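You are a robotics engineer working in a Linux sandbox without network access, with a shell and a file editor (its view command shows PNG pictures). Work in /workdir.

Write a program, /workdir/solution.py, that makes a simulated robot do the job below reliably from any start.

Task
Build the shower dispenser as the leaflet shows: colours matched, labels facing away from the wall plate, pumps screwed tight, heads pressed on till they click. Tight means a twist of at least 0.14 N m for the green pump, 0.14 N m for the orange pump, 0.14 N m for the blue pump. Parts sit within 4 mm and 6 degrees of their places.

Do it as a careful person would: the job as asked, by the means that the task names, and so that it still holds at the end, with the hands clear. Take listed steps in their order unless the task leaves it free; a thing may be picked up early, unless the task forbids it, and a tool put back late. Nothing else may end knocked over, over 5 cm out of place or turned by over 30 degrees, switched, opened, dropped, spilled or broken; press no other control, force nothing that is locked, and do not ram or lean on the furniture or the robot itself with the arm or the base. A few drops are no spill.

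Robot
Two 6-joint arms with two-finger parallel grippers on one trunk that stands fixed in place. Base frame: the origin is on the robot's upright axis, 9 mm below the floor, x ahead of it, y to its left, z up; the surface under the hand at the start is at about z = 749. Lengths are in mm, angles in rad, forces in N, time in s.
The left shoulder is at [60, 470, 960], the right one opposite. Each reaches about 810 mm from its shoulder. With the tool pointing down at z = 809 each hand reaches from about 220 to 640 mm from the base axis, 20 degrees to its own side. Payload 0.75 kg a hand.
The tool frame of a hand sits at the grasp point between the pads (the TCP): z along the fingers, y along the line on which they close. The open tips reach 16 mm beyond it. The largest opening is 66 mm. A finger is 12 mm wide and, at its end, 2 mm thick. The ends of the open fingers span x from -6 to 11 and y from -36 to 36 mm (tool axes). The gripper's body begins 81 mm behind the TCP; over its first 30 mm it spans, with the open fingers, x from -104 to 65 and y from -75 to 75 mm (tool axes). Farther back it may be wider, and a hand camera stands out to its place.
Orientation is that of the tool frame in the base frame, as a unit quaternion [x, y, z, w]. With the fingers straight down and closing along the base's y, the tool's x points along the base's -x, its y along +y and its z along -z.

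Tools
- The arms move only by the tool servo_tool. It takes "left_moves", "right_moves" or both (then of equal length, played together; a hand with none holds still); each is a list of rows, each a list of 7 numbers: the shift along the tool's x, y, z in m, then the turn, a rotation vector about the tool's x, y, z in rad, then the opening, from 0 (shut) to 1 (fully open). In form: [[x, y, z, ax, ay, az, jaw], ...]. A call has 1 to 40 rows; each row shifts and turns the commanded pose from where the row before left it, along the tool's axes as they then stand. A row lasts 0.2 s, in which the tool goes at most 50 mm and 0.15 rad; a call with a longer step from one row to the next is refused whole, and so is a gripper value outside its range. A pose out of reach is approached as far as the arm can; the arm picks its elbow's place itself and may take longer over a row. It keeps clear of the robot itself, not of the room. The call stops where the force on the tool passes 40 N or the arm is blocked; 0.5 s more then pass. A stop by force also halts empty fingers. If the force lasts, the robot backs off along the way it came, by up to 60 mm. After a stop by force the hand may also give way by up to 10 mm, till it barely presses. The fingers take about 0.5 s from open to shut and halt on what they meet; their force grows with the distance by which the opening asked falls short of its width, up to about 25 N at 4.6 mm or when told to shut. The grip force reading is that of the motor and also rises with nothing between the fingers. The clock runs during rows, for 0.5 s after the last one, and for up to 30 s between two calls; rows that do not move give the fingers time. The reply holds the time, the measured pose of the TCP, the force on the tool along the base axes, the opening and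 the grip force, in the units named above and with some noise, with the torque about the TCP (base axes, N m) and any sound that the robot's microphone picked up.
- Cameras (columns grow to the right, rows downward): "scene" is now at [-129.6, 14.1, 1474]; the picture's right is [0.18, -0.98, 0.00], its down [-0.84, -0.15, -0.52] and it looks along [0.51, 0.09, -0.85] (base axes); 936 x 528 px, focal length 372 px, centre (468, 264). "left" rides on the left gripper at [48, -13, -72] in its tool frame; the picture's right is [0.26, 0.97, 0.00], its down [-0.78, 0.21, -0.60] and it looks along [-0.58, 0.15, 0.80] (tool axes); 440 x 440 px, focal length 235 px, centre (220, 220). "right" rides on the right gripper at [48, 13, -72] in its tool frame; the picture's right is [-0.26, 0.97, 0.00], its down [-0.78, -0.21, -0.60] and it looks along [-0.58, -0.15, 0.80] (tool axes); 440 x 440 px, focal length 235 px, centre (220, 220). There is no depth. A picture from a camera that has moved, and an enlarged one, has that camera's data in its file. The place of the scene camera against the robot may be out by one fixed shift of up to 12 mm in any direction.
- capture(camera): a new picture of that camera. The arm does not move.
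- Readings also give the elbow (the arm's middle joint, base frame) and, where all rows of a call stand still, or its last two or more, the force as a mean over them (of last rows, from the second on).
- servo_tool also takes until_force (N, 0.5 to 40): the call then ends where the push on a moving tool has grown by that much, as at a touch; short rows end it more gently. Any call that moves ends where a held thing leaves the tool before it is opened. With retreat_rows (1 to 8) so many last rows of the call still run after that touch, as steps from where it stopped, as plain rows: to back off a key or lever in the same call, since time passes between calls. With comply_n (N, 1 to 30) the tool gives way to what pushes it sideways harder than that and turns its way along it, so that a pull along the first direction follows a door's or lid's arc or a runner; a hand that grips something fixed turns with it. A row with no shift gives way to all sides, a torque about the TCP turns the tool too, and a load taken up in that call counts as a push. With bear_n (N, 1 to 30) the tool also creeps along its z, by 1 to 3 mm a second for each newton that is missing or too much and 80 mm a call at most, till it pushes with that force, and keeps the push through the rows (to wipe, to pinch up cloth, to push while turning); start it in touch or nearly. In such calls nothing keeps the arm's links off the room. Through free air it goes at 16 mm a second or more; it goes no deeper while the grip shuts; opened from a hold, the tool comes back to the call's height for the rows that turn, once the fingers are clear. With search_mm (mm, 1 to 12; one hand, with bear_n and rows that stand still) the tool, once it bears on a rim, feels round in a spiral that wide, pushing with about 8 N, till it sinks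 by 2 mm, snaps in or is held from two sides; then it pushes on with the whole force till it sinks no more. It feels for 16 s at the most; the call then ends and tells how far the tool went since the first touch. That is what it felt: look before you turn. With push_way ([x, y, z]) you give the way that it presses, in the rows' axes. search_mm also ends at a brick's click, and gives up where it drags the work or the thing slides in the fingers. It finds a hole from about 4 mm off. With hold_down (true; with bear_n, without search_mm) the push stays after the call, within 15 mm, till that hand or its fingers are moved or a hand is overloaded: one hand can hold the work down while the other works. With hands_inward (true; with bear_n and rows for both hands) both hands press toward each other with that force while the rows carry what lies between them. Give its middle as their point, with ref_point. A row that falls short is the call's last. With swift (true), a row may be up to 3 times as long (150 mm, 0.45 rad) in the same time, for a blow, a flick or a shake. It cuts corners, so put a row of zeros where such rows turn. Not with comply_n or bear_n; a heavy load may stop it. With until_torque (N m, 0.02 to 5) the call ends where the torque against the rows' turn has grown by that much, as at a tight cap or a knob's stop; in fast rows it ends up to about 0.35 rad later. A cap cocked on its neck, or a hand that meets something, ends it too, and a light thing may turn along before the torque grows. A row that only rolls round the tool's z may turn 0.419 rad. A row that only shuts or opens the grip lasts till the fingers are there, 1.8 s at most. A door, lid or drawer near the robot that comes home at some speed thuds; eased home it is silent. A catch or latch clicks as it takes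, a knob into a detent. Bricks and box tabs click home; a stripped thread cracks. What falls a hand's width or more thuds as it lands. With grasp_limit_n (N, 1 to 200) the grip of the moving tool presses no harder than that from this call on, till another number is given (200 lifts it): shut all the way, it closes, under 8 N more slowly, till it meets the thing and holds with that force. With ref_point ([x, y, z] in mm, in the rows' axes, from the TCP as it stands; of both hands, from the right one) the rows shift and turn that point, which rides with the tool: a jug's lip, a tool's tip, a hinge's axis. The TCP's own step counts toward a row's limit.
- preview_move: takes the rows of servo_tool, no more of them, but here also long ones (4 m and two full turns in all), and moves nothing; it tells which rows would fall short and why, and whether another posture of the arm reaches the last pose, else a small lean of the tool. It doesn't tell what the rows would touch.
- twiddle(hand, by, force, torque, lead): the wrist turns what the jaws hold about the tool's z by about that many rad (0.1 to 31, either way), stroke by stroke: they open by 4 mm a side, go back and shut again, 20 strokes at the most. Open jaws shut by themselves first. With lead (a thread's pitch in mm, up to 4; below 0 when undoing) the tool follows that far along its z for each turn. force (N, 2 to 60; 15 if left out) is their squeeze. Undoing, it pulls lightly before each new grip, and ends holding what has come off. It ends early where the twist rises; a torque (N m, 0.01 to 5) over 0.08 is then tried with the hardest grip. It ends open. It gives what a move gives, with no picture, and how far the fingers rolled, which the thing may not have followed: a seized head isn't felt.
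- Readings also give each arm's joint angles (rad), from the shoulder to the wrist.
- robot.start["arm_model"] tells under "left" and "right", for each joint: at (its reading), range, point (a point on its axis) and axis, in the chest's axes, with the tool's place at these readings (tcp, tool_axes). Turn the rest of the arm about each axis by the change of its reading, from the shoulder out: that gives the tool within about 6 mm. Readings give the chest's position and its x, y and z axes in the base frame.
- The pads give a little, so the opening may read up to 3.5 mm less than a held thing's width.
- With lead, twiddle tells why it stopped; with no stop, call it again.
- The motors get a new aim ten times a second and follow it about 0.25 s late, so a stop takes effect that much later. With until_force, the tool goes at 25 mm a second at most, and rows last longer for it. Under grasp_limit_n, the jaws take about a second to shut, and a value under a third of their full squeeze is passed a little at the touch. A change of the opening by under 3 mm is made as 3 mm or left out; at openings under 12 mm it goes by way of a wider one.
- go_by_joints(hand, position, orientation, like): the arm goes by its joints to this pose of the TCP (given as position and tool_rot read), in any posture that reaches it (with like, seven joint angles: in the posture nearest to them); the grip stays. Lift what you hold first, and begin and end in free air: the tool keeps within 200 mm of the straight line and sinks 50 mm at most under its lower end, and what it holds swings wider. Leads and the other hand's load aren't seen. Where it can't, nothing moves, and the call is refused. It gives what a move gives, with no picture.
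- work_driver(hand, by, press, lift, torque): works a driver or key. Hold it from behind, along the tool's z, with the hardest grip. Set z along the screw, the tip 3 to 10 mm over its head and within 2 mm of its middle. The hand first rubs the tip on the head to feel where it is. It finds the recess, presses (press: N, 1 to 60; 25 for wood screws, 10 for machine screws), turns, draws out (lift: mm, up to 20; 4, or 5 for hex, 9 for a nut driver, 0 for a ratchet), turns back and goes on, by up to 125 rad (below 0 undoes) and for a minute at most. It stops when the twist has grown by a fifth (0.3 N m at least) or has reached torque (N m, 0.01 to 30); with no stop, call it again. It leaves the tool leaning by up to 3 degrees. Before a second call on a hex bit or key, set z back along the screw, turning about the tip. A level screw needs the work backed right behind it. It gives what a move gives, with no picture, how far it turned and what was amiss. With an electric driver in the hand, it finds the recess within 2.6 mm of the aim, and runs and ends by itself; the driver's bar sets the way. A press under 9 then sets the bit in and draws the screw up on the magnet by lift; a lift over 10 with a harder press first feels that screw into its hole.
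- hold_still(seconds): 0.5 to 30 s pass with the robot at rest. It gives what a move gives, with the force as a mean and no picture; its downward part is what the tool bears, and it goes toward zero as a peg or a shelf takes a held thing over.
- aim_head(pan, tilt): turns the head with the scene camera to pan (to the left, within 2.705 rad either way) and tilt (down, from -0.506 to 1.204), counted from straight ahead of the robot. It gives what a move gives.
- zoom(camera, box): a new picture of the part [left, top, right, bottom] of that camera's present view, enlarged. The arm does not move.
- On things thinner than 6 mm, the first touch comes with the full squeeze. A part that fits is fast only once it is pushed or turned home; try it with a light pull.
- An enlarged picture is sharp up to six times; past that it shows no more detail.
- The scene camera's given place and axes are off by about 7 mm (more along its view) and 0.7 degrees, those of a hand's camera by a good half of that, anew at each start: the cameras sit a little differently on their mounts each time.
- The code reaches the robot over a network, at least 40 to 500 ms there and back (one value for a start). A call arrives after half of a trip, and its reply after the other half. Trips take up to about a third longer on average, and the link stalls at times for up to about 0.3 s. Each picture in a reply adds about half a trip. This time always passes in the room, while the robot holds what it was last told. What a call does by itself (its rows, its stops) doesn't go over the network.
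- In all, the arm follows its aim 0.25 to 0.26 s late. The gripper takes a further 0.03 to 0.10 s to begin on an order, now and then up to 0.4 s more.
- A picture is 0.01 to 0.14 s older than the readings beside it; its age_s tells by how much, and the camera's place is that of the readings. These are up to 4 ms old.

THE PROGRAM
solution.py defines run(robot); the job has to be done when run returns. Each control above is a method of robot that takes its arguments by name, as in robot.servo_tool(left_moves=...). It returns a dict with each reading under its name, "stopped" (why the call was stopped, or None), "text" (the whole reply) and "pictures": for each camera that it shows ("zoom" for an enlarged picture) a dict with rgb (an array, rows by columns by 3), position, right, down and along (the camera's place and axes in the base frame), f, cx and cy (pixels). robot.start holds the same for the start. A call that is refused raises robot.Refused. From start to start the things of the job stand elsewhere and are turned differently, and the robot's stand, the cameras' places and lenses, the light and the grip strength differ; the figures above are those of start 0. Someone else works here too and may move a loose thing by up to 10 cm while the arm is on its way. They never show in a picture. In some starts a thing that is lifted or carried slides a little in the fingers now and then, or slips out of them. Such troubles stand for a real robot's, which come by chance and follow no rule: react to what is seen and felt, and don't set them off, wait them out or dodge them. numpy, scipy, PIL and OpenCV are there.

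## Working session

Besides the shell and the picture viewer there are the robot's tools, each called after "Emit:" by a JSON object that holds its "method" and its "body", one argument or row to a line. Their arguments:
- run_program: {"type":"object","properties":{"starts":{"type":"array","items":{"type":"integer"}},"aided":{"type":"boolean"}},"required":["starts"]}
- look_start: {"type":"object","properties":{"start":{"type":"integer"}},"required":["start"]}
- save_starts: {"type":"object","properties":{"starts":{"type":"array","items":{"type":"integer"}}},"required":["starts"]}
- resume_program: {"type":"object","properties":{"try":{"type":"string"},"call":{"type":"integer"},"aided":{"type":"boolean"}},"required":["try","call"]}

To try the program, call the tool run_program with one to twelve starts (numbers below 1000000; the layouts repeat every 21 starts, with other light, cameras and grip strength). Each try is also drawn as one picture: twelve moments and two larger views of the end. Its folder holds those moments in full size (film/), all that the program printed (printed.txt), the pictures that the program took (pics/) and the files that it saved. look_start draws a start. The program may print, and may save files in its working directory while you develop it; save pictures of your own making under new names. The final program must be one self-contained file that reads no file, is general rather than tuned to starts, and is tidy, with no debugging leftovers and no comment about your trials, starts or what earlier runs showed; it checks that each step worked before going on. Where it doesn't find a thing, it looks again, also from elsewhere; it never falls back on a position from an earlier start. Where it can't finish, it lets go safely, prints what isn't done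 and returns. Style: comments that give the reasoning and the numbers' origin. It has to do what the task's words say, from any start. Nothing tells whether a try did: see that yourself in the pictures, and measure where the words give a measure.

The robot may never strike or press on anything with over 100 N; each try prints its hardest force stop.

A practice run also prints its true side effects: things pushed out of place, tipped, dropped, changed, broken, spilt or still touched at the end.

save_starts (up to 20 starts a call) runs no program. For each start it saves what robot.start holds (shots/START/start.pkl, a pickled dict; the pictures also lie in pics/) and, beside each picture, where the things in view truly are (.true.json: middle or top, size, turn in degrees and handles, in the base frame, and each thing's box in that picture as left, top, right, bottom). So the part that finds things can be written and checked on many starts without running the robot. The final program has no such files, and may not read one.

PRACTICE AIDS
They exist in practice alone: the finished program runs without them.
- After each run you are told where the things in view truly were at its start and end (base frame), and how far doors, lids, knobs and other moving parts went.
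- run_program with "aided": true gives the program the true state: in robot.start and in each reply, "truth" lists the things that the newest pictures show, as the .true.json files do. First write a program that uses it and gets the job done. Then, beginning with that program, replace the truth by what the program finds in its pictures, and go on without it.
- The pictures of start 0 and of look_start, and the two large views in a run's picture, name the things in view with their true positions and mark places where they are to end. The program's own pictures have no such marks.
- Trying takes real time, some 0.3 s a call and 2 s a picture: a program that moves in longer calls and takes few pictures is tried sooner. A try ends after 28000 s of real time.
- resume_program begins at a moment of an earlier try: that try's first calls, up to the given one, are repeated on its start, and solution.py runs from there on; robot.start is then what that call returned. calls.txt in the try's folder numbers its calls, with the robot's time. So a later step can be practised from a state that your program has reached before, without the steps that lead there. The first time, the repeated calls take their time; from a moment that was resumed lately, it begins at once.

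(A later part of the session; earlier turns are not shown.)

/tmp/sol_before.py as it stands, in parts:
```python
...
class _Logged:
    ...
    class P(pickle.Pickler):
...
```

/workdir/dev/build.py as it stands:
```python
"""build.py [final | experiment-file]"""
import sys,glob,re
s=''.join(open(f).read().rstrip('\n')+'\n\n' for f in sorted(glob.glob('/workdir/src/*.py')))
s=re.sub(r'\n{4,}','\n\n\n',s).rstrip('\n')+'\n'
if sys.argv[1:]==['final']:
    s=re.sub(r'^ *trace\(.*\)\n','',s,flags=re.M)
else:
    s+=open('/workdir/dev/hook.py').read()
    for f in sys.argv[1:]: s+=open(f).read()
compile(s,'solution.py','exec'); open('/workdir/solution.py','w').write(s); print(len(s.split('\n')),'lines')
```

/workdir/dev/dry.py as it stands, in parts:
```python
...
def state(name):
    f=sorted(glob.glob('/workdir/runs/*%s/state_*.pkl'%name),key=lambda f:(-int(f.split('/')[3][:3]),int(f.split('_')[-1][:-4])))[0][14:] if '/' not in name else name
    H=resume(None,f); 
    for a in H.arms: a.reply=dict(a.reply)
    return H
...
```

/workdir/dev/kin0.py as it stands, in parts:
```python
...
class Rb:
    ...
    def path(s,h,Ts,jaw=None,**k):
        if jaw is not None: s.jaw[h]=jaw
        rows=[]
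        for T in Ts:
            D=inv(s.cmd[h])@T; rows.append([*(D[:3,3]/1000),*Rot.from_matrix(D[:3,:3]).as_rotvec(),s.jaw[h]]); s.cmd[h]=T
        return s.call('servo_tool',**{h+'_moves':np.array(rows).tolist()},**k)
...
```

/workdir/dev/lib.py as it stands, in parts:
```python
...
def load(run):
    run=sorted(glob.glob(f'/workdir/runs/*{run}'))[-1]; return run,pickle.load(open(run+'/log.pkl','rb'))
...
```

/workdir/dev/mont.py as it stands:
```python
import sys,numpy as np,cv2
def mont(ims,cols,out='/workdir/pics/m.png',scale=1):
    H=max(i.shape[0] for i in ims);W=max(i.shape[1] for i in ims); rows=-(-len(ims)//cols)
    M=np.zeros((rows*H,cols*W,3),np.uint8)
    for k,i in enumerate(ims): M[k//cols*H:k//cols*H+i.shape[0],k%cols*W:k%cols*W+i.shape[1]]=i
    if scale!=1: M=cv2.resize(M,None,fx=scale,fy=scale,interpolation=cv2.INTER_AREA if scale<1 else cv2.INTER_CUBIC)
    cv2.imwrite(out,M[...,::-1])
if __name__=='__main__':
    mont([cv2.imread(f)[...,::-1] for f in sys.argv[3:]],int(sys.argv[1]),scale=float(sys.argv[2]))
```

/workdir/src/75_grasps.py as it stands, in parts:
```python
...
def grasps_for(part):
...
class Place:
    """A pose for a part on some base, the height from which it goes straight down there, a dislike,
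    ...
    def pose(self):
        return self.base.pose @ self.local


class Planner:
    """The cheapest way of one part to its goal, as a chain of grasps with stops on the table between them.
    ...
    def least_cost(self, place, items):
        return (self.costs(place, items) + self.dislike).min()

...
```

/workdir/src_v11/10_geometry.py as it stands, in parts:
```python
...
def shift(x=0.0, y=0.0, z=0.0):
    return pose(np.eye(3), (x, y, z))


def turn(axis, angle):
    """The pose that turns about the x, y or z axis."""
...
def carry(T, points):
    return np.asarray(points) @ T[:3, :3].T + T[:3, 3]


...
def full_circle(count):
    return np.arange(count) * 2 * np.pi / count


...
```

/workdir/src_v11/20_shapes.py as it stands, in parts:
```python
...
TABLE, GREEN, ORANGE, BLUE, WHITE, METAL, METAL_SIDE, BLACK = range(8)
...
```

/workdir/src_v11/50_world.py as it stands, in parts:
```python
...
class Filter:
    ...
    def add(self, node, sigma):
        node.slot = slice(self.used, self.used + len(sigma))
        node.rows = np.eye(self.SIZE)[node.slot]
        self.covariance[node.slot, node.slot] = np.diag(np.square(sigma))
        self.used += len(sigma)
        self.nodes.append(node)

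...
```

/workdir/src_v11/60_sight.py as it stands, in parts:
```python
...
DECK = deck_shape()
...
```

Emit:
{"method": "run_program", "body": {
  "starts": [66,171,1053,1074]
}}

```text
start 66: the program ran to its end; ended at 149 s after 63 calls; force stops 0; side effects: none; picture: runs/085_start66/film.png
truly, at the start (base frame, mm): dispenser bracket middle [530.0, 6.0, 779.0], turned -82.0 degrees; shampoo bottle middle [416.0, 208.0, 816.0], turned -64.0 degrees; green collar middle [334.0, 53.0, 748.0], turned 170.0 degrees; conditioner bottle middle [441.0, 394.0, 816.0], turned 151.0 degrees; orange collar middle [325.0, 213.0, 748.0], turned -116.0 degrees; body wash bottle middle [676.0, 76.0, 816.0], turned 51.0 degrees; blue collar middle [603.0, 295.0, 748.0], turned 140.0 degrees; neck plate middle [412.0, -86.0, 752.0], turned -104.0 degrees; green pump middle [576.0, -538.0, 755.0], turned 178.0 degrees; green pump head middle [489.0, -277.0, 753.0], turned -145.0 degrees; orange pump middle [356.0, -177.0, 756.0], turned 77.0 degrees; orange pump head middle [741.0, -145.0, 753.0], turned 90.0 degrees; blue pump middle [404.0, -188.0, 764.0], turned -151.0 degrees; blue pump head middle [513.0, -390.0, 753.0], turned -169.0 degrees
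truly, at the end (base frame, mm): dispenser bracket middle [530.0, 6.0, 779.0], turned -82.0 degrees; shampoo bottle middle [416.0, 208.0, 816.0], turned -64.0 degrees; green collar middle [334.0, 53.0, 748.0], turned 170.0 degrees; conditioner bottle middle [441.0, 394.0, 816.0], turned 151.0 degrees; orange collar middle [325.0, 213.0, 748.0], turned -116.0 degrees; body wash bottle middle [676.0, 76.0, 816.0], turned 51.0 degrees; blue collar middle [603.0, 295.0, 748.0], turned 140.0 degrees; neck plate middle [412.0, -86.0, 752.0], turned -104.0 degrees; green pump middle [576.0, -538.0, 755.0], turned 178.0 degrees; green pump head middle [489.0, -277.0, 753.0], turned -145.0 degrees; orange pump middle [356.0, -177.0, 756.0], turned 77.0 degrees; orange pump head middle [347.0, 129.0, 753.0], turned -179.0 degrees; blue pump middle [404.0, -188.0, 764.0], turned -151.0 degrees; blue pump head middle [513.0, -390.0, 753.0], turned -169.0 degrees

start 171: the program ran to its end; ended at 134 s after 62 calls; force stops 0; side effects: none; picture: runs/085_start171/film.png
truly, at the start (base frame, mm): dispenser bracket middle [530.0, 6.0, 784.0], turned -82.0 degrees; shampoo bottle middle [416.0, 208.0, 822.0], turned -64.0 degrees; green collar middle [334.0, 53.0, 754.0], turned 170.0 degrees; conditioner bottle middle [441.0, 394.0, 822.0], turned 151.0 degrees; orange collar middle [325.0, 213.0, 754.0], turned -116.0 degrees; body wash bottle middle [676.0, 76.0, 822.0], turned 51.0 degrees; blue collar middle [603.0, 295.0, 754.0], turned 140.0 degrees; neck plate middle [412.0, -86.0, 757.0], turned -104.0 degrees; green pump middle [576.0, -538.0, 761.0], turned 178.0 degrees; green pump head middle [489.0, -277.0, 758.0], turned -145.0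 degrees; orange pump middle [356.0, -177.0, 761.0], turned 77.0 degrees; orange pump head middle [741.0, -145.0, 758.0], turned 90.0 degrees; blue pump middle [404.0, -188.0, 770.0], turned -151.0 degrees; blue pump head middle [513.0, -390.0, 758.0], turned -169.0 degrees
truly, at the end (base frame, mm): dispenser bracket middle [530.0, 6.0, 784.0], turned -82.0 degrees; shampoo bottle middle [416.0, 208.0, 822.0], turned -64.0 degrees; green collar middle [334.0, 53.0, 754.0], turned 170.0 degrees; conditioner bottle middle [441.0, 394.0, 822.0], turned 151.0 degrees; orange collar middle [325.0, 213.0, 754.0], turned -116.0 degrees; body wash bottle middle [676.0, 76.0, 822.0], turned 51.0 degrees; blue collar middle [603.0, 295.0, 754.0], turned 140.0 degrees; neck plate middle [412.0, -86.0, 757.0], turned -104.0 degrees; green pump middle [576.0, -538.0, 761.0], turned 178.0 degrees; green pump head middle [489.0, -277.0, 758.0], turned -145.0 degrees; orange pump head middle [401.0, 57.0, 758.0], turned 89.0 degrees; blue pump middle [404.0, -188.0, 770.0], turned -151.0 degrees; blue pump head middle [513.0, -390.0, 758.0], turned -169.0 degrees

start 1053: the program ran to its end; ended at 136 s after 62 calls; force stops 0; side effects: none; picture: runs/085_start1053/film.png
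truly, at the start (base frame, mm): dispenser bracket middle [530.0, 6.0, 779.0], turned -82.0 degrees; shampoo bottle middle [416.0, 208.0, 817.0], turned -64.0 degrees; green collar middle [334.0, 53.0, 749.0], turned 170.0 degrees; conditioner bottle middle [441.0, 394.0, 817.0], turned 151.0 degrees; orange collar middle [325.0, 213.0, 749.0], turned -116.0 degrees; body wash bottle middle [676.0, 76.0, 817.0], turned 51.0 degrees; blue collar middle [603.0, 295.0, 749.0], turned 140.0 degrees; neck plate middle [412.0, -86.0, 752.0], turned -104.0 degrees; green pump middle [576.0, -538.0, 756.0], turned 178.0 degrees; green pump head middle [489.0, -277.0, 753.0], turned -145.0 degrees; orange pump middle [356.0, -177.0, 756.0], turned 77.0 degrees; orange pump head middle [741.0, -145.0, 753.0], turned 90.0 degrees; blue pump middle [404.0, -188.0, 765.0], turned -151.0 degrees; blue pump head middle [513.0, -390.0, 753.0], turned -169.0 degrees
truly, at the end (base frame, mm): dispenser bracket middle [530.0, 6.0, 779.0], turned -82.0 degrees; shampoo bottle middle [416.0, 208.0, 817.0], turned -64.0 degrees; green collar middle [334.0, 53.0, 749.0], turned 170.0 degrees; conditioner bottle middle [441.0, 394.0, 817.0], turned 151.0 degrees; orange collar middle [325.0, 213.0, 749.0], turned -116.0 degrees; body wash bottle middle [676.0, 76.0, 817.0], turned 51.0 degrees; blue collar middle [603.0, 295.0, 749.0], turned 140.0 degrees; neck plate middle [412.0, -86.0, 752.0], turned -104.0 degrees; green pump middle [576.0, -538.0, 756.0], turned 178.0 degrees; green pump head middle [489.0, -277.0, 753.0], turned -145.0 degrees; orange pump middle [356.0, -177.0, 756.0], turned 77.0 degrees; orange pump head middle [398.0, 113.0, 753.0], turned 90.0 degrees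; blue pump middle [404.0, -188.0, 765.0], turned -151.0 degrees; blue pump head middle [513.0, -390.0, 753.0], turned -169.0 degrees

start 1074: the program ran to its end; ended at 150 s after 64 calls; force stops 0; side effects: none; picture: runs/085_start1074/film.png
truly, at the start (base frame, mm): dispenser bracket middle [530.0, 6.0, 778.0], turned -82.0 degrees; shampoo bottle middle [416.0, 208.0, 816.0], turned -64.0 degrees; green collar middle [334.0, 53.0, 748.0], turned 170.0 degrees; conditioner bottle middle [441.0, 394.0, 816.0], turned 151.0 degrees; orange collar middle [325.0, 213.0, 748.0], turned -116.0 degrees; body wash bottle middle [676.0, 76.0, 816.0], turned 51.0 degrees; blue collar middle [603.0, 295.0, 748.0], turned 140.0 degrees; neck plate middle [412.0, -86.0, 751.0], turned -104.0 degrees; green pump middle [576.0, -538.0, 755.0], turned 178.0 degrees; green pump head middle [489.0, -277.0, 752.0], turned -145.0 degrees; orange pump middle [356.0, -177.0, 755.0], turned 77.0 degrees; orange pump head middle [741.0, -145.0, 752.0], turned 90.0 degrees; blue pump middle [404.0, -188.0, 764.0], turned -151.0 degrees; blue pump head middle [513.0, -390.0, 752.0], turned -169.0 degrees
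truly, at the end (base frame, mm): dispenser bracket middle [530.0, 6.0, 778.0], turned -82.0 degrees; shampoo bottle middle [416.0, 208.0, 816.0], turned -64.0 degrees; green collar middle [334.0, 53.0, 748.0], turned 170.0 degrees; conditioner bottle middle [441.0, 394.0, 816.0], turned 151.0 degrees; orange collar middle [325.0, 213.0, 748.0], turned -116.0 degrees; body wash bottle middle [676.0, 76.0, 816.0], turned 51.0 degrees; blue collar middle [603.0, 295.0, 748.0], turned 140.0 degrees; neck plate middle [412.0, -86.0, 751.0], turned -104.0 degrees; green pump middle [576.0, -538.0, 755.0], turned 178.0 degrees; green pump head middle [489.0, -277.0, 752.0], turned -145.0 degrees; orange pump middle [356.0, -177.0, 755.0], turned 77.0 degrees; orange pump head middle [398.0, 112.0, 752.0], turned 92.0 degrees; blue pump middle [404.0, -188.0, 764.0], turned -151.0 degrees; blue pump head middle [513.0, -390.0, 752.0], turned -169.0 degrees
```

```bash
cd /workdir && for s in 66 171 1053 1074; do echo == $s; grep -A12 "plan orange head" runs/085_start$s/trace.txt | grep -v "^--" | grep "plan\|mv r T\|gripped\|in hand" | cut -c1-150 | head -5; python3 - <<E
import pickle
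L=pickle.load(open('runs/085_start$s/log.pkl','rb'))['log']
print('max q1',max(r['right_joint angles'][1] for n,k,r in L if 'right_joint angles' in r), 'want',max(r['want'][1] for n,k,r in L if 'want' in r))
E
done
```

```text
== 66
 44   108  plan orange head right w 22 at [ 721.1 -158.5  762.4] tilt 53 q [ 0.5  1.2  0.8 -0.7  0.3  0.9] cost 9.2
 46   118  plan orange head right w 22 at [ 721.  -158.5  762.5] tilt 53 q [ 0.5  1.2  0.8 -0.7  0.3  0.9] cost 8.1
 51   126     mv r T [ 721. -152.  770.] miss [0.9 0.6 1.6] [  0   2 -10  15   7 -12] F [-14 -10   8] op 35.0
 52   127  gripped orange head 20.4 of 22 force 33.1
 54   129   look r ohe:0.93 in hand [-1.1  0.6  1.5 -0.3 -0.2  0. ]
max q1 1.208 want 1.201989720318612
== 171
 44   100  plan orange head right w 22 at [ 717.5 -151.3  768.9] tilt 53 q [ 0.5  1.2  0.8 -0.6  0.3  0.8] cost 7.5
 46   111  plan orange head right w 22 at [ 717.5 -151.5  769. ] tilt 53 q [ 0.5  1.2  0.8 -0.7  0.3  0.8] cost 6.6
 51   118     mv r T [ 720. -152.  775.] miss [0.4 0.5 0.9] [ 2  2 -7 -3  7 11] F [-9 -8  7] op 35.0
 52   119  gripped orange head 20.4 of 22 force 31.3
 54   120   look r ohe:0.98 in hand [ 0.   0.4  1.   1.1 -0.   1.2]
max q1 1.196 want 1.192173135397697
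== 1053
 44    99  plan orange head right w 22 at [ 721.6 -152.4  762.7] tilt 53 q [ 0.5  1.2  0.8 -0.7  0.3  0.8] cost 8.1
 46   109  plan orange head right w 22 at [ 721.5 -152.3  762.8] tilt 53 q [ 0.5  1.2  0.8 -0.7  0.3  0.9] cost 7.1
 51   116     mv r T [ 718. -153.  770.] miss [-0.6 -0.4 -0.8] [  0  -2   8 -22  -5  24] F [-8 -7  8] op 35.0
 52   117  gripped orange head 20.1 of 22 force 33.0
 54   118   look r ohe:0.98 in hand [ 0.8  0.1  1.4 -0.9 -0.2 -0.7]
max q1 1.196 want 1.1957683217801054
== 1074
 45   110  plan orange head right w 22 at [ 722.6 -151.9  768.4] tilt 53 q [ 0.5  1.2  0.8 -0.7  0.3  0.8] cost 8.2
 47   120  plan orange head right w 22 at [ 722.6 -151.9  768.3] tilt 53 q [ 0.5  1.2  0.8 -0.7  0.3  0.9] cost 7.4
 52   128     mv r T [ 718. -152.  769.] miss [ 0.2  0.6 -0.4] [ 1  3 -3 -6 -1  3] F [-14 -10   8] op 35.1
 53   129  gripped orange head 20.5 of 22 force 26.0
 55   130   look r ohe:1.04 in hand [ 0.  -0.3  4.  -0.6 -2.4 -0.8]
max q1 1.204 want 1.196282134643745
```

```bash
cd /workdir && cat > dev/far2.py <<'E'
import sys; sys.path.insert(0,'/workdir/dev')
from dry import *
H=state('056_start66/state_038.pkl')
R=(690,710,720,730,740,750,760,770,780)
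print('          ',*R)
for key in (('head',ORANGE),('collar',ORANGE),('pump',ORANGE),('bottle',ORANGE),('plate',METAL),('bracket',METAL)):
    p=H.parts[key]; P=Planner(H.room,p,None,grasps_for(p))
    for i,rest in enumerate(p.rests[:2]):
        out=[]
        for r in R:
            x,y=60+r*np.cos(.2),-470+r*np.sin(.2)
            p.holder=None; ok=[]
            for a in full_circle(24):
                p.local=H.table.pose@shift(x,y)@turn('z',a)@rest; p.local[:2,3]+=(x,y)-carry(p.local,p.anchor)[:2]
                ok.append(P.least_cost(Place(p,np.eye(4)),[(DECK,np.eye(4))])<35)
            out.append('%3.0f'%(100*np.mean(ok)))
        print('%8s'%key[0],i,*out)
E
python3 dev/far2.py; python3 - <<'E'
import json,glob,numpy as np,collections
D=collections.defaultdict(set)
for f in glob.glob('/workdir/shots/*/pics/*scene*.true.json'):
    t=json.load(open(f)); t=t if isinstance(t,list) else t.get('things',t)
    for x in t:
        c=x['centre']; D[x['name'].split()[-1]].add(int(np.hypot(c[0]-60,abs(c[1])-470)))
for k in D: print(k,len(D[k]),sorted(D[k])[-8:])
E
```

```text
           690 710 720 730 740 750 760 770 780
    head 0  96  83  71  58  50  29   0   0   0
    head 1  96  75  54  33  12   4   0   0   0
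  collar 0 100 100 100 100 100   0   0   0   0
  collar 1  46  42  38  33  25  12   0   0   0
    pump 0 100 100 100  92  75  12   4   0   0
  bottle 0 100 100 100 100 100 100 100 100  67
  bottle 1  92  79  75  71  58  54  42  42  29
   plate 0 100  42  42  33  33  17   8   0   0
 bracket 0  83  71  62  58  42  42  33  29  17
bracket 30 [640, 642, 649, 651, 660, 665, 680, 682]
bottle 87 [714, 716, 718, 724, 725, 731, 740, 749]
collar 92 [665, 669, 673, 684, 692, 694, 696, 700]
plate 30 [521, 525, 530, 533, 541, 548, 572, 612]
pump 94 [588, 608, 627, 633, 635, 676, 685, 710]
head 95 [607, 608, 617, 649, 655, 676, 699, 754]
leaflet 7 [744, 745, 776, 786, 797, 818, 852]
```

```bash
cd /workdir && python3 dev/build.py && rm -rf src_v11 && cp -r src src_v11
```

```text
2868 lines
```

Emit:
{"method": "run_program", "body": {
  "starts": [179,180,181,182,183,184,185,186,187,189]
}}

```text
start 179: the program ran to its end; ended at 1516 s after 859 calls; force stops 0; side effects: none; picture: runs/086_start179/film.png
truly, at the start (base frame, mm): dispenser bracket middle [509.0, 55.0, 778.0], turned 166.0 degrees; shampoo bottle middle [623.0, 208.0, 815.0], turned 62.0 degrees; green collar middle [497.0, 457.0, 747.0], turned -26.0 degrees; conditioner bottle middle [668.0, 327.0, 815.0], turned -9.0 degrees; orange collar middle [498.0, 332.0, 747.0], turned -116.0 degrees; body wash bottle middle [445.0, 241.0, 815.0], turned -67.0 degrees; blue collar middle [390.0, 334.0, 747.0], turned -44.0 degrees; neck plate middle [323.0, 82.0, 751.0], turned -96.0 degrees; green pump middle [601.0, -432.0, 754.0], turned -141.0 degrees; green pump head middle [466.0, -427.0, 752.0], turned 164.0 degrees; orange pump middle [439.0, -170.0, 754.0], turned 139.0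 degrees; orange pump head middle [492.0, -177.0, 752.0], turned -86.0 degrees; blue pump middle [406.0, -177.0, 754.0], turned 118.0 degrees; blue pump head middle [614.0, -82.0, 752.0], turned 18.0 degrees
truly, at the end (base frame, mm): dispenser bracket middle [323.0, 122.0, 778.0], turned 89.0 degrees; shampoo bottle middle [323.0, 47.0, 819.0], turned 87.0 degrees; green collar middle [323.0, 47.0, 870.0], turned 35.0 degrees; conditioner bottle middle [325.0, 122.0, 819.0], turned 87.0 degrees; orange collar middle [325.0, 122.0, 870.0], turned 166.0 degrees; body wash bottle middle [326.0, 198.0, 819.0], turned 87.0 degrees; blue collar middle [327.0, 197.0, 870.0], turned 158.0 degrees; neck plate middle [325.0, 122.0, 858.0], turned 89.0 degrees; green pump middle [323.0, 47.0, 840.0], turned -53.0 degrees; green pump head middle [334.0, 47.0, 915.0], turned 87.0 degrees; orange pump middle [325.0, 122.0, 840.0], turned 107.0 degrees; orange pump head middle [336.0, 122.0, 915.0], turned 87.0 degrees; blue pump middle [326.0, 198.0, 840.0], turned 87.0 degrees; blue pump head middle [338.0, 197.0, 915.0], turned 88.0 degrees
The dispenser is built.

start 180: the program ran to its end; ended at 1760 s after 905 calls; force stops 0; side effects: none; picture: runs/086_start180/film.png
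truly, at the start (base frame, mm): dispenser bracket middle [394.0, -108.0, 784.0], turned 67.0 degrees; shampoo bottle middle [391.0, 265.0, 822.0], turned -160.0 degrees; green collar middle [272.0, -9.0, 754.0], turned -71.0 degrees; conditioner bottle middle [517.0, 200.0, 822.0], turned 155.0 degrees; orange collar middle [601.0, 355.0, 754.0], turned -54.0 degrees; body wash bottle middle [431.0, 358.0, 822.0], turned 133.0 degrees; neck plate middle [555.0, -110.0, 757.0], turned 82.0 degrees; green pump middle [516.0, -198.0, 768.0], turned 169.0 degrees; green pump head middle [574.0, -412.0, 758.0], turned 117.0 degrees; orange pump middle [316.0, -469.0, 761.0], turned 144.0 degrees; orange pump head middle [284.0, -128.0, 758.0], turned -87.0 degrees; blue pump middle [271.0, -178.0, 761.0], turned -179.0 degrees; blue pump head middle [264.0, -217.0, 757.0], turned 139.0 degrees
truly, at the end (base frame, mm): dispenser bracket middle [418.0, 116.0, 784.0], turned 44.0 degrees; shampoo bottle middle [366.0, 61.0, 826.0], turned 44.0 degrees; green collar middle [366.0, 62.0, 877.0], turned -122.0 degrees; conditioner bottle middle [420.0, 114.0, 826.0], turned 43.0 degrees; orange collar middle [420.0, 114.0, 877.0], turned -68.0 degrees; body wash bottle middle [473.0, 167.0, 826.0], turned 43.0 degrees; blue collar middle [473.0, 166.0, 877.0], turned -41.0 degrees; neck plate middle [420.0, 114.0, 864.0], turned 44.0 degrees; green pump middle [366.0, 61.0, 846.0], turned -71.0 degrees; green pump head middle [374.0, 53.0, 922.0], turned 42.0 degrees; orange pump middle [420.0, 114.0, 846.0], turned -167.0 degrees; orange pump head middle [428.0, 106.0, 922.0], turned 45.0 degrees; blue pump middle [473.0, 167.0, 846.0], turned 83.0 degrees; blue pump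 head middle [481.0, 159.0, 922.0], turned 44.0 degrees
Trying to put the neck plate on: the plate has left the fingers
The dispenser is built.

start 181: the program ran to its end; ended at 1663 s after 982 calls; force stops 9, the hardest at 40 N; side effects: none; picture: runs/086_start181/film.png
truly, at the start (base frame, mm): dispenser bracket middle [552.0, -339.0, 767.0], turned -96.0 degrees; shampoo bottle middle [597.0, -40.0, 804.0], turned 37.0 degrees; green collar middle [481.0, -92.0, 736.0], turned -70.0 degrees; conditioner bottle middle [371.0, 232.0, 804.0], turned 115.0 degrees; orange collar middle [614.0, 55.0, 736.0], turned -22.0 degrees; body wash bottle middle [699.0, 185.0, 804.0], turned -17.0 degrees; blue collar middle [522.0, 362.0, 736.0], turned 71.0 degrees; neck plate middle [388.0, -39.0, 740.0], turned -95.0 degrees; green pump middle [303.0, -410.0, 743.0], turned -66.0 degrees; green pump head middle [265.0, -400.0, 741.0], turned -152.0 degrees; orange pump middle [383.0, -256.0, 744.0], turned -68.0 degrees; orange pump head middle [651.0, -455.0, 741.0], turned -126.0 degrees; blue pump middle [280.0, -309.0, 743.0], turned 19.0 degrees; blue pump head middle [278.0, -246.0, 741.0], turned 157.0 degrees
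truly, at the end (base frame, mm): dispenser bracket middle [370.0, -142.0, 767.0], turned -76.0 degrees; shampoo bottle middle [351.0, -70.0, 808.0], turned -76.0 degrees; green collar middle [351.0, -70.0, 859.0], turned -147.0 degrees; conditioner bottle middle [369.0, -142.0, 808.0], turned -76.0 degrees; orange collar middle [370.0, -142.0, 859.0], turned -39.0 degrees; body wash bottle middle [388.0, -216.0, 808.0], turned -76.0 degrees; blue collar middle [388.0, -216.0, 859.0], turned -142.0 degrees; neck plate middle [370.0, -142.0, 847.0], turned -76.0 degrees; green pump middle [351.0, -70.0, 829.0], turned 173.0 degrees; green pump head middle [340.0, -73.0, 904.0], turned -74.0 degrees; orange pump middle [369.0, -142.0, 829.0], turned -179.0 degrees; orange pump head middle [354.0, -145.0, 902.0], turned -77.0 degrees; blue pump middle [388.0, -216.0, 829.0], turned 164.0 degrees; blue pump head middle [278.0, -246.0, 741.0], turned 157.0 degrees
Trying to press the orange head on: the orange head has not clicked
Trying to press the orange head on: the orange head has not clicked
Trying to press the orange head on: the orange head has not clicked
Trying to press the orange head on: the orange head has not clicked
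Trying to press the orange head on: the orange head has not clicked
Trying to press the orange head on: the orange head has not clicked
Trying to press the orange head on: the orange head has not clicked
Trying to press the orange head on: the orange head has not clicked
Trying to press the orange head on: the orange head has not clicked
Not done: press the orange head on, press the blue head on

start 182: the program ran to its end; ended at 1628 s after 990 calls; force stops 0; side effects: none; picture: runs/086_start182/film.png
truly, at the start (base frame, mm): dispenser bracket middle [532.0, -34.0, 781.0], turned -80.0 degrees; shampoo bottle middle [696.0, 200.0, 819.0], turned -23.0 degrees; green collar middle [518.0, 195.0, 751.0], turned -74.0 degrees; conditioner bottle middle [583.0, 360.0, 819.0], turned -12.0 degrees; orange collar middle [405.0, 126.0, 751.0], turned -21.0 degrees; body wash bottle middle [616.0, 21.0, 819.0], turned -135.0 degrees; blue collar middle [290.0, 259.0, 751.0], turned -61.0 degrees; neck plate middle [379.0, -42.0, 754.0], turned -78.0 degrees; green pump middle [656.0, -83.0, 758.0], turned -83.0 degrees; green pump head middle [572.0, -220.0, 755.0], turned -153.0 degrees; orange pump middle [366.0, -97.0, 779.0], turned -144.0 degrees; orange pump head middle [463.0, -292.0, 755.0], turned 14.0 degrees; blue pump middle [463.0, -90.0, 769.0], turned 15.0 degrees; blue pump head middle [419.0, -195.0, 755.0], turned 49.0 degrees
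truly, at the end (base frame, mm): dispenser bracket middle [368.0, 338.0, 781.0], turned 98.0 degrees; shampoo bottle middle [381.0, 264.0, 823.0], turned 97.0 degrees; green collar middle [381.0, 265.0, 874.0], turned 21.0 degrees; conditioner bottle middle [370.0, 338.0, 823.0], turned 97.0 degrees; orange collar middle [369.0, 339.0, 874.0], turned 163.0 degrees; body wash bottle middle [359.0, 413.0, 823.0], turned 97.0 degrees; blue collar middle [358.0, 412.0, 874.0], turned 72.0 degrees; neck plate middle [370.0, 339.0, 861.0], turned 99.0 degrees; green pump middle [381.0, 264.0, 843.0], turned -79.0 degrees; green pump head middle [393.0, 265.0, 919.0], turned 98.0 degrees; orange pump middle [370.0, 338.0, 843.0], turned 50.0 degrees; orange pump head middle [381.0, 340.0, 919.0], turned 98.0 degrees; blue pump middle [359.0, 413.0, 843.0], turned 57.0 degrees; blue pump head middle [370.0, 414.0, 919.0], turned 99.0 degrees
Trying to put the green bottle in: the green bottle does not go in
Trying to press the green head on: the green head has moved
The dispenser is built.

start 183: the program ran to its end; ended at 1558 s after 856 calls; force stops 0; side effects: none; picture: runs/086_start183/film.png
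truly, at the start (base frame, mm): dispenser bracket middle [434.0, 12.0, 773.0], turned 85.0 degrees; shampoo bottle middle [328.0, 141.0, 810.0], turned -12.0 degrees; green collar middle [537.0, 124.0, 742.0], turned 76.0 degrees; conditioner bottle middle [468.0, 239.0, 810.0], turned -49.0 degrees; orange collar middle [548.0, -6.0, 742.0], turned 45.0 degrees; body wash bottle middle [364.0, 323.0, 810.0], turned 135.0 degrees; blue collar middle [552.0, 233.0, 742.0], turned -140.0 degrees; neck plate middle [294.0, -30.0, 746.0], turned 66.0 degrees; green pump middle [333.0, -545.0, 749.0], turned 171.0 degrees; green pump head middle [412.0, -282.0, 747.0], turned 14.0 degrees; orange pump middle [409.0, -506.0, 749.0], turned -128.0 degrees; orange pump head middle [599.0, -509.0, 747.0], turned 100.0 degrees; blue pump middle [411.0, -317.0, 749.0], turned -148.0 degrees; blue pump head middle [647.0, -390.0, 747.0], turned 13.0 degrees
truly, at the end (base frame, mm): dispenser bracket middle [313.0, 122.0, 773.0], turned -91.0 degrees; shampoo bottle middle [313.0, 196.0, 814.0], turned -90.0 degrees; green collar middle [314.0, 197.0, 865.0], turned -28.0 degrees; conditioner bottle middle [311.0, 122.0, 814.0], turned -93.0 degrees; orange collar middle [311.0, 122.0, 865.0], turned -61.0 degrees; body wash bottle middle [309.0, 47.0, 814.0], turned -93.0 degrees; blue collar middle [309.0, 47.0, 865.0], turned 40.0 degrees; neck plate middle [312.0, 122.0, 853.0], turned 88.0 degrees; green pump middle [313.0, 196.0, 835.0], turned -47.0 degrees; green pump head middle [302.0, 197.0, 910.0], turned -91.0 degrees; orange pump middle [311.0, 122.0, 835.0], turned -124.0 degrees; orange pump head middle [300.0, 122.0, 910.0], turned -93.0 degrees; blue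 pump middle [309.0, 47.0, 835.0], turned -56.0 degrees; blue pump head middle [298.0, 47.0, 910.0], turned -92.0 degrees
The dispenser is built.

start 184: the program ran to its end; ended at 1551 s after 879 calls; force stops 0; side effects: none; picture: runs/086_start184/film.png
truly, at the start (base frame, mm): dispenser bracket middle [576.0, -27.0, 770.0], turned -91.0 degrees; shampoo bottle middle [625.0, 304.0, 808.0], turned 147.0 degrees; green collar middle [312.0, 368.0, 740.0], turned -86.0 degrees; conditioner bottle middle [432.0, 460.0, 808.0], turned 134.0 degrees; orange collar middle [555.0, 367.0, 740.0], turned 93.0 degrees; body wash bottle middle [315.0, 505.0, 808.0], turned 156.0 degrees; blue collar middle [312.0, 286.0, 740.0], turned -70.0 degrees; neck plate middle [457.0, 182.0, 743.0], turned -28.0 degrees; green pump middle [675.0, -310.0, 747.0], turned 44.0 degrees; green pump head middle [599.0, -397.0, 744.0], turned -104.0 degrees; orange pump middle [360.0, -90.0, 747.0], turned 129.0 degrees; orange pump head middle [491.0, -91.0, 744.0], turned 0.0 degrees; blue pump middle [681.0, -378.0, 747.0], turned -53.0 degrees; blue pump head middle [412.0, -72.0, 744.0], turned 179.0 degrees
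truly, at the end (base frame, mm): dispenser bracket middle [455.0, -324.0, 770.0], turned 104.0 degrees; shampoo bottle middle [475.0, -395.0, 812.0], turned 104.0 degrees; green collar middle [476.0, -396.0, 863.0], turned -128.0 degrees; conditioner bottle middle [456.0, -323.0, 812.0], turned 104.0 degrees; orange collar middle [457.0, -324.0, 863.0], turned 17.0 degrees; body wash bottle middle [438.0, -250.0, 812.0], turned 103.0 degrees; blue collar middle [439.0, -251.0, 863.0], turned -77.0 degrees; neck plate middle [457.0, -323.0, 850.0], turned -76.0 degrees; green pump middle [475.0, -395.0, 832.0], turned 109.0 degrees; green pump head middle [486.0, -393.0, 908.0], turned 104.0 degrees; orange pump middle [456.0, -323.0, 832.0], turned 129.0 degrees; orange pump head middle [468.0, -320.0, 908.0], turned 104.0 degrees; blue pump middle [438.0, -250.0, 832.0], turned 39.0 degrees; blue pump head middle [449.0, -247.0, 908.0], turned 106.0 degrees
The dispenser is built.

start 185: the program ran to its end; ended at 1395 s after 864 calls; force stops 0; side effects: none; picture: runs/086_start185/film.png
truly, at the start (base frame, mm): dispenser bracket middle [463.0, -193.0, 780.0], turned -103.0 degrees; shampoo bottle middle [491.0, 227.0, 817.0], turned 175.0 degrees; green collar middle [359.0, 186.0, 749.0], turned 150.0 degrees; conditioner bottle middle [597.0, 242.0, 817.0], turned 162.0 degrees; orange collar middle [369.0, 99.0, 749.0], turned -19.0 degrees; body wash bottle middle [665.0, 70.0, 817.0], turned 159.0 degrees; blue collar middle [484.0, 115.0, 749.0], turned 87.0 degrees; neck plate middle [377.0, -107.0, 753.0], turned 92.0 degrees; green pump middle [238.0, -395.0, 756.0], turned 174.0 degrees; green pump head middle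 [509.0, -305.0, 754.0], turned 86.0 degrees; orange pump middle [559.0, -121.0, 757.0], turned 59.0 degrees; orange pump head middle [249.0, -567.0, 754.0], turned 44.0 degrees; blue pump middle [245.0, -253.0, 756.0], turned 172.0 degrees; blue pump head middle [561.0, -336.0, 754.0], turned -3.0 degrees
truly, at the end (base frame, mm): dispenser bracket middle [358.0, -117.0, 780.0], turned -75.0 degrees; shampoo bottle middle [338.0, -44.0, 821.0], turned -75.0 degrees; green collar middle [338.0, -44.0, 872.0], turned -75.0 degrees; conditioner bottle middle [356.0, -117.0, 821.0], turned -76.0 degrees; orange collar middle [356.0, -117.0, 872.0], turned -89.0 degrees; body wash bottle middle [375.0, -190.0, 821.0], turned -77.0 degrees; blue collar middle [374.0, -190.0, 872.0], turned -5.0 degrees; neck plate middle [356.0, -118.0, 860.0], turned -76.0 degrees; green pump middle [338.0, -44.0, 842.0], turned 153.0 degrees; green pump head middle [327.0, -47.0, 917.0], turned -76.0 degrees; orange pump middle [356.0, -117.0, 842.0], turned -32.0 degrees; orange pump head middle [345.0, -120.0, 917.0], turned -76.0 degrees; blue pump middle [375.0, -190.0, 842.0], turned -117.0 degrees; blue pump head middle [364.0, -193.0, 917.0], turned -75.0 degrees
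Trying to put the orange bottle in: the orange bottle has slipped
Trying to put the orange bottle in: the label of the orange bottle faces the wall plate
Trying to put the neck plate on: the plate has left the fingers
The dispenser is built.

start 186: the program ran to its end; ended at 1555 s after 837 calls; force stops 1, the hardest at 40 N; side effects: none; picture: runs/086_start186/film.png
truly, at the start (base frame, mm): dispenser bracket middle [423.0, -58.0, 780.0], turned -107.0 degrees; shampoo bottle middle [329.0, 83.0, 817.0], turned -73.0 degrees; green collar middle [595.0, -18.0, 749.0], turned -96.0 degrees; conditioner bottle middle [628.0, 296.0, 817.0], turned 107.0 degrees; orange collar middle [591.0, 62.0, 749.0], turned 20.0 degrees; body wash bottle middle [433.0, 145.0, 817.0], turned 163.0 degrees; blue collar middle [526.0, 143.0, 749.0], turned -122.0 degrees; neck plate middle [307.0, -107.0, 753.0], turned -96.0 degrees; green pump middle [458.0, -574.0, 757.0], turned 141.0 degrees; green pump head middle [354.0, -275.0, 754.0], turned 78.0 degrees; orange pump middle [475.0, -119.0, 757.0], turned -131.0 degrees; orange pump head middle [287.0, -273.0, 754.0], turned 95.0 degrees; blue pump middle [499.0, -200.0, 757.0], turned 17.0 degrees; blue pump head middle [481.0, -387.0, 754.0], turned -112.0 degrees
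truly, at the end (base frame, mm): dispenser bracket middle [438.0, 249.0, 780.0], turned -1.0 degrees; shampoo bottle middle [362.0, 247.0, 821.0], turned -2.0 degrees; green collar middle [363.0, 248.0, 872.0], turned 172.0 degrees; conditioner bottle middle [438.0, 247.0, 821.0], turned -2.0 degrees; orange collar middle [437.0, 247.0, 872.0], turned -65.0 degrees; body wash bottle middle [512.0, 246.0, 821.0], turned -2.0 degrees; blue collar middle [512.0, 246.0, 872.0], turned 139.0 degrees; neck plate middle [437.0, 247.0, 860.0], turned 0.0 degrees; green pump middle [362.0, 247.0, 842.0], turned 45.0 degrees; green pump head middle [362.0, 236.0, 918.0], turned 0.0 degrees; orange pump middle [438.0, 247.0, 842.0], turned 100.0 degrees; orange pump head middle [438.0, 235.0, 918.0], turned 1.0 degrees; blue pump middle [512.0, 246.0, 842.0], turned 108.0 degrees; blue pump head middle [512.0, 235.0, 918.0], turned 0.0 degrees
The dispenser is built.

start 187: the program ran to its end; ended at 1268 s after 753 calls; force stops 0; side effects: none; picture: runs/086_start187/film.png
truly, at the start (base frame, mm): dispenser bracket middle [410.0, -197.0, 771.0], turned 69.0 degrees; shampoo bottle middle [625.0, -158.0, 808.0], turned -80.0 degrees; green collar middle [595.0, 24.0, 740.0], turned 127.0 degrees; conditioner bottle middle [503.0, 84.0, 808.0], turned 13.0 degrees; orange collar middle [494.0, 3.0, 740.0], turned 140.0 degrees; body wash bottle middle [587.0, -280.0, 808.0], turned 162.0 degrees; blue collar middle [439.0, 349.0, 740.0], turned -161.0 degrees; neck plate middle [314.0, 15.0, 744.0], turned 75.0 degrees; green pump middle [256.0, -190.0, 747.0], turned 74.0 degrees; green pump head middle [585.0, -388.0, 745.0], turned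 -41.0 degrees; orange pump middle [258.0, -297.0, 748.0], turned -121.0 degrees; orange pump head middle [238.0, -468.0, 745.0], turned 17.0 degrees; blue pump middle [357.0, -406.0, 748.0], turned -127.0 degrees; blue pump head middle [485.0, -442.0, 745.0], turned -44.0 degrees
truly, at the end (base frame, mm): dispenser bracket middle [412.0, -127.0, 771.0], turned 133.0 degrees; shampoo bottle middle [465.0, -181.0, 812.0], turned 132.0 degrees; green collar middle [464.0, -180.0, 863.0], turned 25.0 degrees; conditioner bottle middle [413.0, -125.0, 812.0], turned 132.0 degrees; orange collar middle [413.0, -125.0, 863.0], turned 134.0 degrees; body wash bottle middle [362.0, -71.0, 812.0], turned 132.0 degrees; blue collar middle [362.0, -70.0, 863.0], turned 1.0 degrees; neck plate middle [414.0, -126.0, 851.0], turned 133.0 degrees; green pump middle [465.0, -181.0, 833.0], turned -40.0 degrees; green pump head middle [473.0, -173.0, 908.0], turned 132.0 degrees; orange pump middle [413.0, -125.0, 833.0], turned 118.0 degrees; orange pump head middle [421.0, -118.0, 908.0], turned 133.0 degrees; blue pump middle [362.0, -71.0, 833.0], turned -151.0 degrees; blue pump head middle [371.0, -63.0, 909.0], turned 133.0 degrees
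The dispenser is built.

start 189: the program ran to its end; ended at 1492 s after 794 calls; force stops 0; side effects: none; picture: runs/086_start189/film.png
truly, at the start (base frame, mm): dispenser bracket middle [467.0, 45.0, 776.0], turned -80.0 degrees; shampoo bottle middle [637.0, 193.0, 814.0], turned 9.0 degrees; green collar middle [504.0, 285.0, 746.0], turned -119.0 degrees; conditioner bottle middle [523.0, 372.0, 814.0], turned 148.0 degrees; orange collar middle [550.0, 521.0, 746.0], turned 156.0 degrees; body wash bottle middle [620.0, 100.0, 814.0], turned -71.0 degrees; blue collar middle [622.0, 287.0, 746.0], turned -38.0 degrees; neck plate middle [323.0, 163.0, 749.0], turned -93.0 degrees; green pump middle [266.0, -256.0, 753.0], turned -169.0 degrees; green pump head middle [370.0, -319.0, 750.0], turned -121.0 degrees; orange pump middle [364.0, -23.0, 753.0], turned -8.0 degrees; orange pump head middle [326.0, -242.0, 750.0], turned 128.0 degrees; blue pump middle [478.0, -169.0, 753.0], turned 177.0 degrees; blue pump head middle [306.0, -92.0, 750.0], turned 150.0 degrees
truly, at the end (base frame, mm): dispenser bracket middle [340.0, 181.0, 776.0], turned 89.0 degrees; shampoo bottle middle [342.0, 106.0, 818.0], turned 89.0 degrees; green collar middle [341.0, 106.0, 869.0], turned 179.0 degrees; conditioner bottle middle [343.0, 181.0, 818.0], turned 89.0 degrees; orange collar middle [342.0, 181.0, 869.0], turned -95.0 degrees; body wash bottle middle [343.0, 257.0, 818.0], turned 89.0 degrees; blue collar middle [342.0, 256.0, 869.0], turned 36.0 degrees; neck plate middle [342.0, 181.0, 856.0], turned 90.0 degrees; green pump middle [342.0, 106.0, 838.0], turned -31.0 degrees; green pump head middle [353.0, 106.0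, 914.0], turned 90.0 degrees; orange pump middle [343.0, 181.0, 838.0], turned 26.0 degrees; orange pump head middle [354.0, 181.0, 914.0], turned 89.0 degrees; blue pump middle [343.0, 257.0, 838.0], turned 31.0 degrees; blue pump head middle [354.0, 256.0, 914.0], turned 89.0 degrees
The dispenser is built.
```

```bash
cd /workdir && n=$(grep -n "STAGE press the green" runs/086_start181/trace.txt | cut -d: -f1); tail -n +$n runs/086_start181/trace.txt | grep -v "  mv . [ ]" | head -75 | cut -c1-170; grep -B5 -A3 "force" runs/086_start186/trace.txt | grep -B5 -A3 "stopped" | cut -c1-220
```

```text
706  1290 STAGE press the green head on cpu 116 mem ['329', '284']
706  1290  plan orange head right w 22 at [ 672.7 -453.6  755.3] tilt 20 q [ 0.1  1.   1.1 -0.3  0.9  0.9] cost 0.8
708  1296   look r ohe:0.80
708  1296  plan orange head right w 22 at [ 672.9 -453.5  755.3] tilt 20 q [ 0.1  1.   1.1 -0.3  0.9  0.9] cost 0.6
711  1299   look r ohe:0.80
713  1302     mv r T [ 660. -463.  753.] miss [ 1.2 -0.7  1.9] [ 0 -1 -3 -6  1 11] F [-10  -2   5] op 34.8
714  1304  gripped orange head 21.0 of 22 force 30.5
716  1305   look r ohe:0.92 in hand [-2.1 -0.1 -1.7  0.1 -0.3  1.5]
716  1305  bring orange head GOAL [ 376.7 -139.5  903.4] -75
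718  1309   look r bbo:0.68 br:0.65 pl:0.82 gpu:0.77 bpu:0.79 gco:0.77 oco:0.78 bco:0.77 ghe:0.82 ohe:0.91 opu:0.78 opu:0.78 in hand [-2.1 -0.1 -1.7  0.1  0.1  1.4]
719  1309   look s gbo:0.82 obo:0.83 bbo:0.55 br:0.75 pl:0.82 gpu:0.82 bpu:0.76 gco:0.81 oco:0.79 bco:0.80 ghe:0.81 opu:0.78 ohe:0.83
722  1314   look r pl:0.77 bpu:0.78 bco:0.66 ohe:0.94 opu:0.81 in hand [-2.2 -0.1 -1.5  0.   0.3  1.4]
723  1314   look s gbo:0.81 obo:0.85 bbo:0.56 br:0.73 pl:0.83 gpu:0.81 bpu:0.77 gco:0.79 oco:0.77 bco:0.83 ghe:0.82 opu:0.84 ohe:0.78
724  1314   look r pl:0.77 opu:0.79 bco:0.51 ohe:0.74 ohe:0.74 in hand [-2.2 -0.1 -1.5  0.   0.2  1.4]
727  1320     mv r T [ 370. -147.  927.] miss [1.8 1.3 7.2] [  1 -11  -6  -7   2   8] F [ 1  0 14] op 21.0
727  1320   FEED orange head [1.3 1.2 0. ] 1.0 depth -0.0 0 elbow 1.80
728  1324     mv r T [ 368. -147.  925.] miss [1.6 2.3 6.5] [ 3 -9 -6 -8 -1  9] F [-1  0 14] op 20.8
728  1324   STIR orange head [-0.6  0.3 -1.5] 0.5 depth 1.5 0 elbow 1.80
729  1328     mv r T [ 367. -148.  923.] miss [0.5 2.3 4. ] [ 4 -4 -6 -5  1  8] F [-4 -3 10] op 20.8
729  1328   STIR orange head [-2.  -0.3 -3.8] 0.2 depth 3.8 0 elbow 1.80
729  1328   DOWN [-2.  -0.3  0.2]
732  1332   look r obo:0.75 bbo:0.69 br:0.65 pl:0.75 gpu:0.81 opu:0.75 bpu:0.72 gco:0.73 oco:0.69 bco:0.81 ghe:0.84 ohe:0.65 ohe:0.66
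732  1332   RESULT orange head [ 0.4 -1.3 -2.3  1.5  0.5  0.7]
734  1334   look r br:0.55!22 pl:0.79!14 opu:0.73 bpu:0.76 gco:0.74 oco:0.80 bco:0.77 ghe:0.82 bhe:0.70 ohe:0.70 ohe:0.70
735  1334   look r br:0.78!32 br:0.78 pl:0.82 opu:0.74 bpu:0.78 oco:0.74 bco:0.81 ohe:0.71!42 ohe:0.64
735  1334   SPOUT orange head 0.8 [ 3.3  1.6 35.1]
739  1342     mv r T [ 364. -148.  938.] miss [0.7 1.2 4.3] [ 0 -7 -5  1  1 -1] F [ 5  5 14] op 6.3
740  1343     mv r T [ 364. -148.  938.] miss [-1.8 -2.3  0.4] [-1 -8 11  0  0 -2] F [-5 -6 10] op 6.3
740  1343   PRESS 4 [ 0.  0. -0.] [-5.1, -5.8, 9.5]
741  1344     mv r T [ 364. -147.  939.] miss [-1.6 -2.   0.5] [-1 -5  6  0  5 -2] F [-7 -7 10] op 6.3
741  1344   PRESS 7 [0.2 0.2 0. ] [-6.8, -7.3, 10.5]
742  1345     mv r T [ 364. -147.  939.] miss [-0.7 -1.2  0.4] [-1 -5  6  0 -1 -2] F [-1  0 14] op 6.3
742  1345   PRESS 10 [0.2 0.2 0. ] [-1.2, -0.5, 14.3]
743  1346     mv r T [ 362. -147.  937.] miss [-2.7 -0.7 -1.3] [ 3 -1  6  0  4 -2] F [-3 -4 16] op 6.3
743  1346   PRESS 13 [-1.7  0.2 -1.4] [-3.2, -3.6, 15.9]
744  1347     mv r T [ 362. -148.  936.] miss [-3.  -0.  -0.5] [ 3 -2  5  4  3 -2] F [-4 -4 18] op 6.3
744  1347   PRESS 16 [-1.6 -0.  -1.6] [-3.6, -3.5, 18.5]
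745  1348     mv r T [ 362. -147.  937.] miss [-3.2  0.2 -0. ] [ 3 -4  7  5  1 -3] F [ 5  6 28] op 6.3
745  1348   PRESS 19 [-1.4  0.1 -1.6] [4.6, 5.5, 27.9]
746  1350     mv r T [ 362. -147.  937.] miss [-3.6  0.4  0. ] [ 4 -4  7  5  2  0] F [ 1  1 29] op 6.3
746  1350   PRESS 22 [-1.5  0.3 -1.6] [0.8, 0.9, 29.3]
747  1351    < servo_tool stopped in row 2 (right hand): the force on the tool passed its limit at 40 N (the readings are from after the stop); the commanded pose is now 
747  1351     mv r T [ 363. -146.  937.] miss [-3.5  0.7  0.6] [ 4 -6  8  6  0 -2] F [2 2 4] op 6.3
747  1351   PRESS 25 [-1.1  0.7 -1.1] [2.4, 2.3, 4.4]
748  1353 SETBACK the orange head has not clicked ['fit_head']
748  1353 STAGE setback cpu 122 mem ['329', '284']
755  1357   look s gbo:0.76 obo:0.80 bbo:0.82 br:0.76 pl:0.82 gpu:0.83 opu:0.80 bpu:0.79 gco:0.79 oco:0.65 bco:0.83 ghe:0.79 ohe:0.75!65 ohe:0.55 bhe:0.87
757  1367   look r br:0.66 pl:0.79 opu:0.74 bpu:0.80 gco:0.81 oco:0.79 bco:0.77 ghe:0.83 bhe:0.76 ohe:0.72 ohe:0.72
758  1367   look r br:0.70!36 br:0.72 pl:0.83 opu:0.75 bpu:0.78 gco:0.78 oco:0.77 bco:0.76 ohe:0.60!39 ohe:0.63 bhe:0.64
758  1367   SPOUT orange head -5.5 [ 4.   3.1 33. ]
762  1375     mv r T [ 359. -148.  917.] miss [ 1.   0.3 -0.2] [ 0  0  0 -2 -5  9] F [3 2 8] op 20.4
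766  1379   look r bbo:0.14 bbo:0.23 br:0.75!20 pl:0.81 opu:0.72 bpu:0.79 gco:0.81 oco:0.81 bco:0.81 ghe:0.79 bhe:0.75 ohe:0.69 ohe:0.68 LOST ['bbo']
767  1379   look r bbo:0.37 bbo:0.38 br:0.75 pl:0.83 opu:0.62 bpu:0.71 oco:0.77 bco:0.71 ohe:0.60
767  1379   SPOUT orange head 2.4 [ 2.9  3.7 31.5]
774  1390     mv r T [ 364. -146.  936.] miss [0.1 1.8 6.5] [ 3 -9 -8  0  6  1] F [-6 -3 24] op 6.6
775  1391     mv r T [ 367. -145.  937.] miss [ 0.  -1.   1.1] [-2 -4  2  0  1 -2] F [-12 -10  19] op 6.6
775  1391   PRESS 4 [2.4 1.1 0.6] [-11.5, -10.1, 19.2]
776  1392     mv r T [ 367. -145.  937.] miss [ 2.7 -0.7  0.1] [-4  1 -1 -4 -5 -3] F [-7 -5 20] op 6.6
776  1392   PRESS 7 [2.8 0.7 0.6] [-7.4, -5.4, 19.9]
777  1394     mv r T [ 365. -147.  936.] miss [ 2.  -1.4 -0.7] [-4  3 -2 -4  0  0] F [-9 -8 21] op 6.6
777  1394   PRESS 10 [ 0.6 -0.4  0.2] [-9.2, -8.0, 21.3]
778  1395     mv r T [ 366. -146.  936.] miss [ 2.4 -0.8 -0.4] [-4  2 -2 -3 -2 -1] F [ 2  5 30] op 6.6
778  1395   PRESS 13 [ 0.9 -0.1  0.1] [1.9, 5.2, 30.4]
779  1396     mv r T [ 365. -146.  936.] miss [ 2.1 -0.5 -0.3] [-4  2 -2 -1 -2 -4] F [ 0  2 31] op 6.6
779  1396   PRESS 16 [0.7 0.1 0.1] [0.1, 2.1, 30.7]
780  1397     mv r T [ 365. -146.  936.] miss [ 1.9 -0.9 -0.3] [-4  2 -2 -2  0 -3] F [-2  0 33] op 6.6
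780  1397   PRESS 19 [ 0.3 -0.2  0.1] [-2.3, -0.4, 32.9]
781  1398    < servo_tool stopped in row 2 (right hand): the force on the tool passed its limit at 40 N (the readings are from after the stop); the commanded pose is now 
781  1398     mv r T [ 364. -146.  937.] miss [ 0.8 -0.7  0.1] [-2  0 -1 -2  1 -3] F [1 2 4] op 6.6
781  1398   PRESS 22 [-0.6 -0.4  0.4] [1.0, 1.8, 4.3]
782  1400 SETBACK the orange head has not clicked ['fit_head']
782  1400 STAGE setback cpu 129 mem ['329', '259']
789  1404   look s gbo:0.82 obo:0.85 bbo:0.81 br:0.77 pl:0.82 gpu:0.83 opu:0.77 bpu:0.77 gco:0.78 oco:0.71 bco:0.83 ghe:0.79 ohe:0.77!31 ohe:0.59 bhe:0.87
791  1414   look r bbo:0.53 br:0.57 pl:0.76 opu:0.76 bpu:0.79 gco:0.75 oco:0.77 bco:0.82 ghe:0.81 bhe:0.76 ohe:0.78 ohe:0.78
792  1414   look r bbo:0.12!14 bbo:0.14 br:0.68!17 pl:0.83 opu:0.63 bpu:0.74 oco:0.73 bco:0.80 ohe:0.64 LOST ['bbo']
 80   192     mv l   [385. 278. 811.] miss [ 2.6 -0.1  4.6] [ -2 -10  -3   9   5  -6] F [-1 -2  8] op 3.2
 81   193     mv l   [386. 277. 811.] miss [ 3.1 -1.   4.2] [ -3  -8  -3 -12   3   8] F [-4  1 14] op 3.2
 82   194     mv l   [386. 278. 811.] miss [ 2.8 -0.6  3.9] [  0  -6  -5   9   8 -11] F [ 1  3 14] op 3.2
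 83   195     mv l   [386. 277. 811.] miss [ 3.2 -0.8  4.1] [-2 -6 -3 -9  7  7] F [-2 -1 22] op 3.2
 84   198     mv l T [386. 276. 801.] miss [ 3.6 -1.5  5.3] [ -3 -10  -1 -21   5  18] F [ 1  4 30] op 3.2
 85   199    < servo_tool stopped in row 1 (left hand): the force on the tool passed its limit at 40 N (the readings are from after the stop); the commanded pose is now the measured one ['stopped in row 1 (left hand): th
 86   202     mv l   [359. 278. 867.] miss [ 1.9 -2.2  3.5] [  2  -5  -2 -20   1  16] F [ 8 -7 -6] op 16.2
 87   202   look l bbo:0.62 pl:0.79 oco:0.84 bco:0.80 br:0.71 br:0.73
 87   202 STAGE stand the bracket within reach cpu 29 mem ['356', '301']
```

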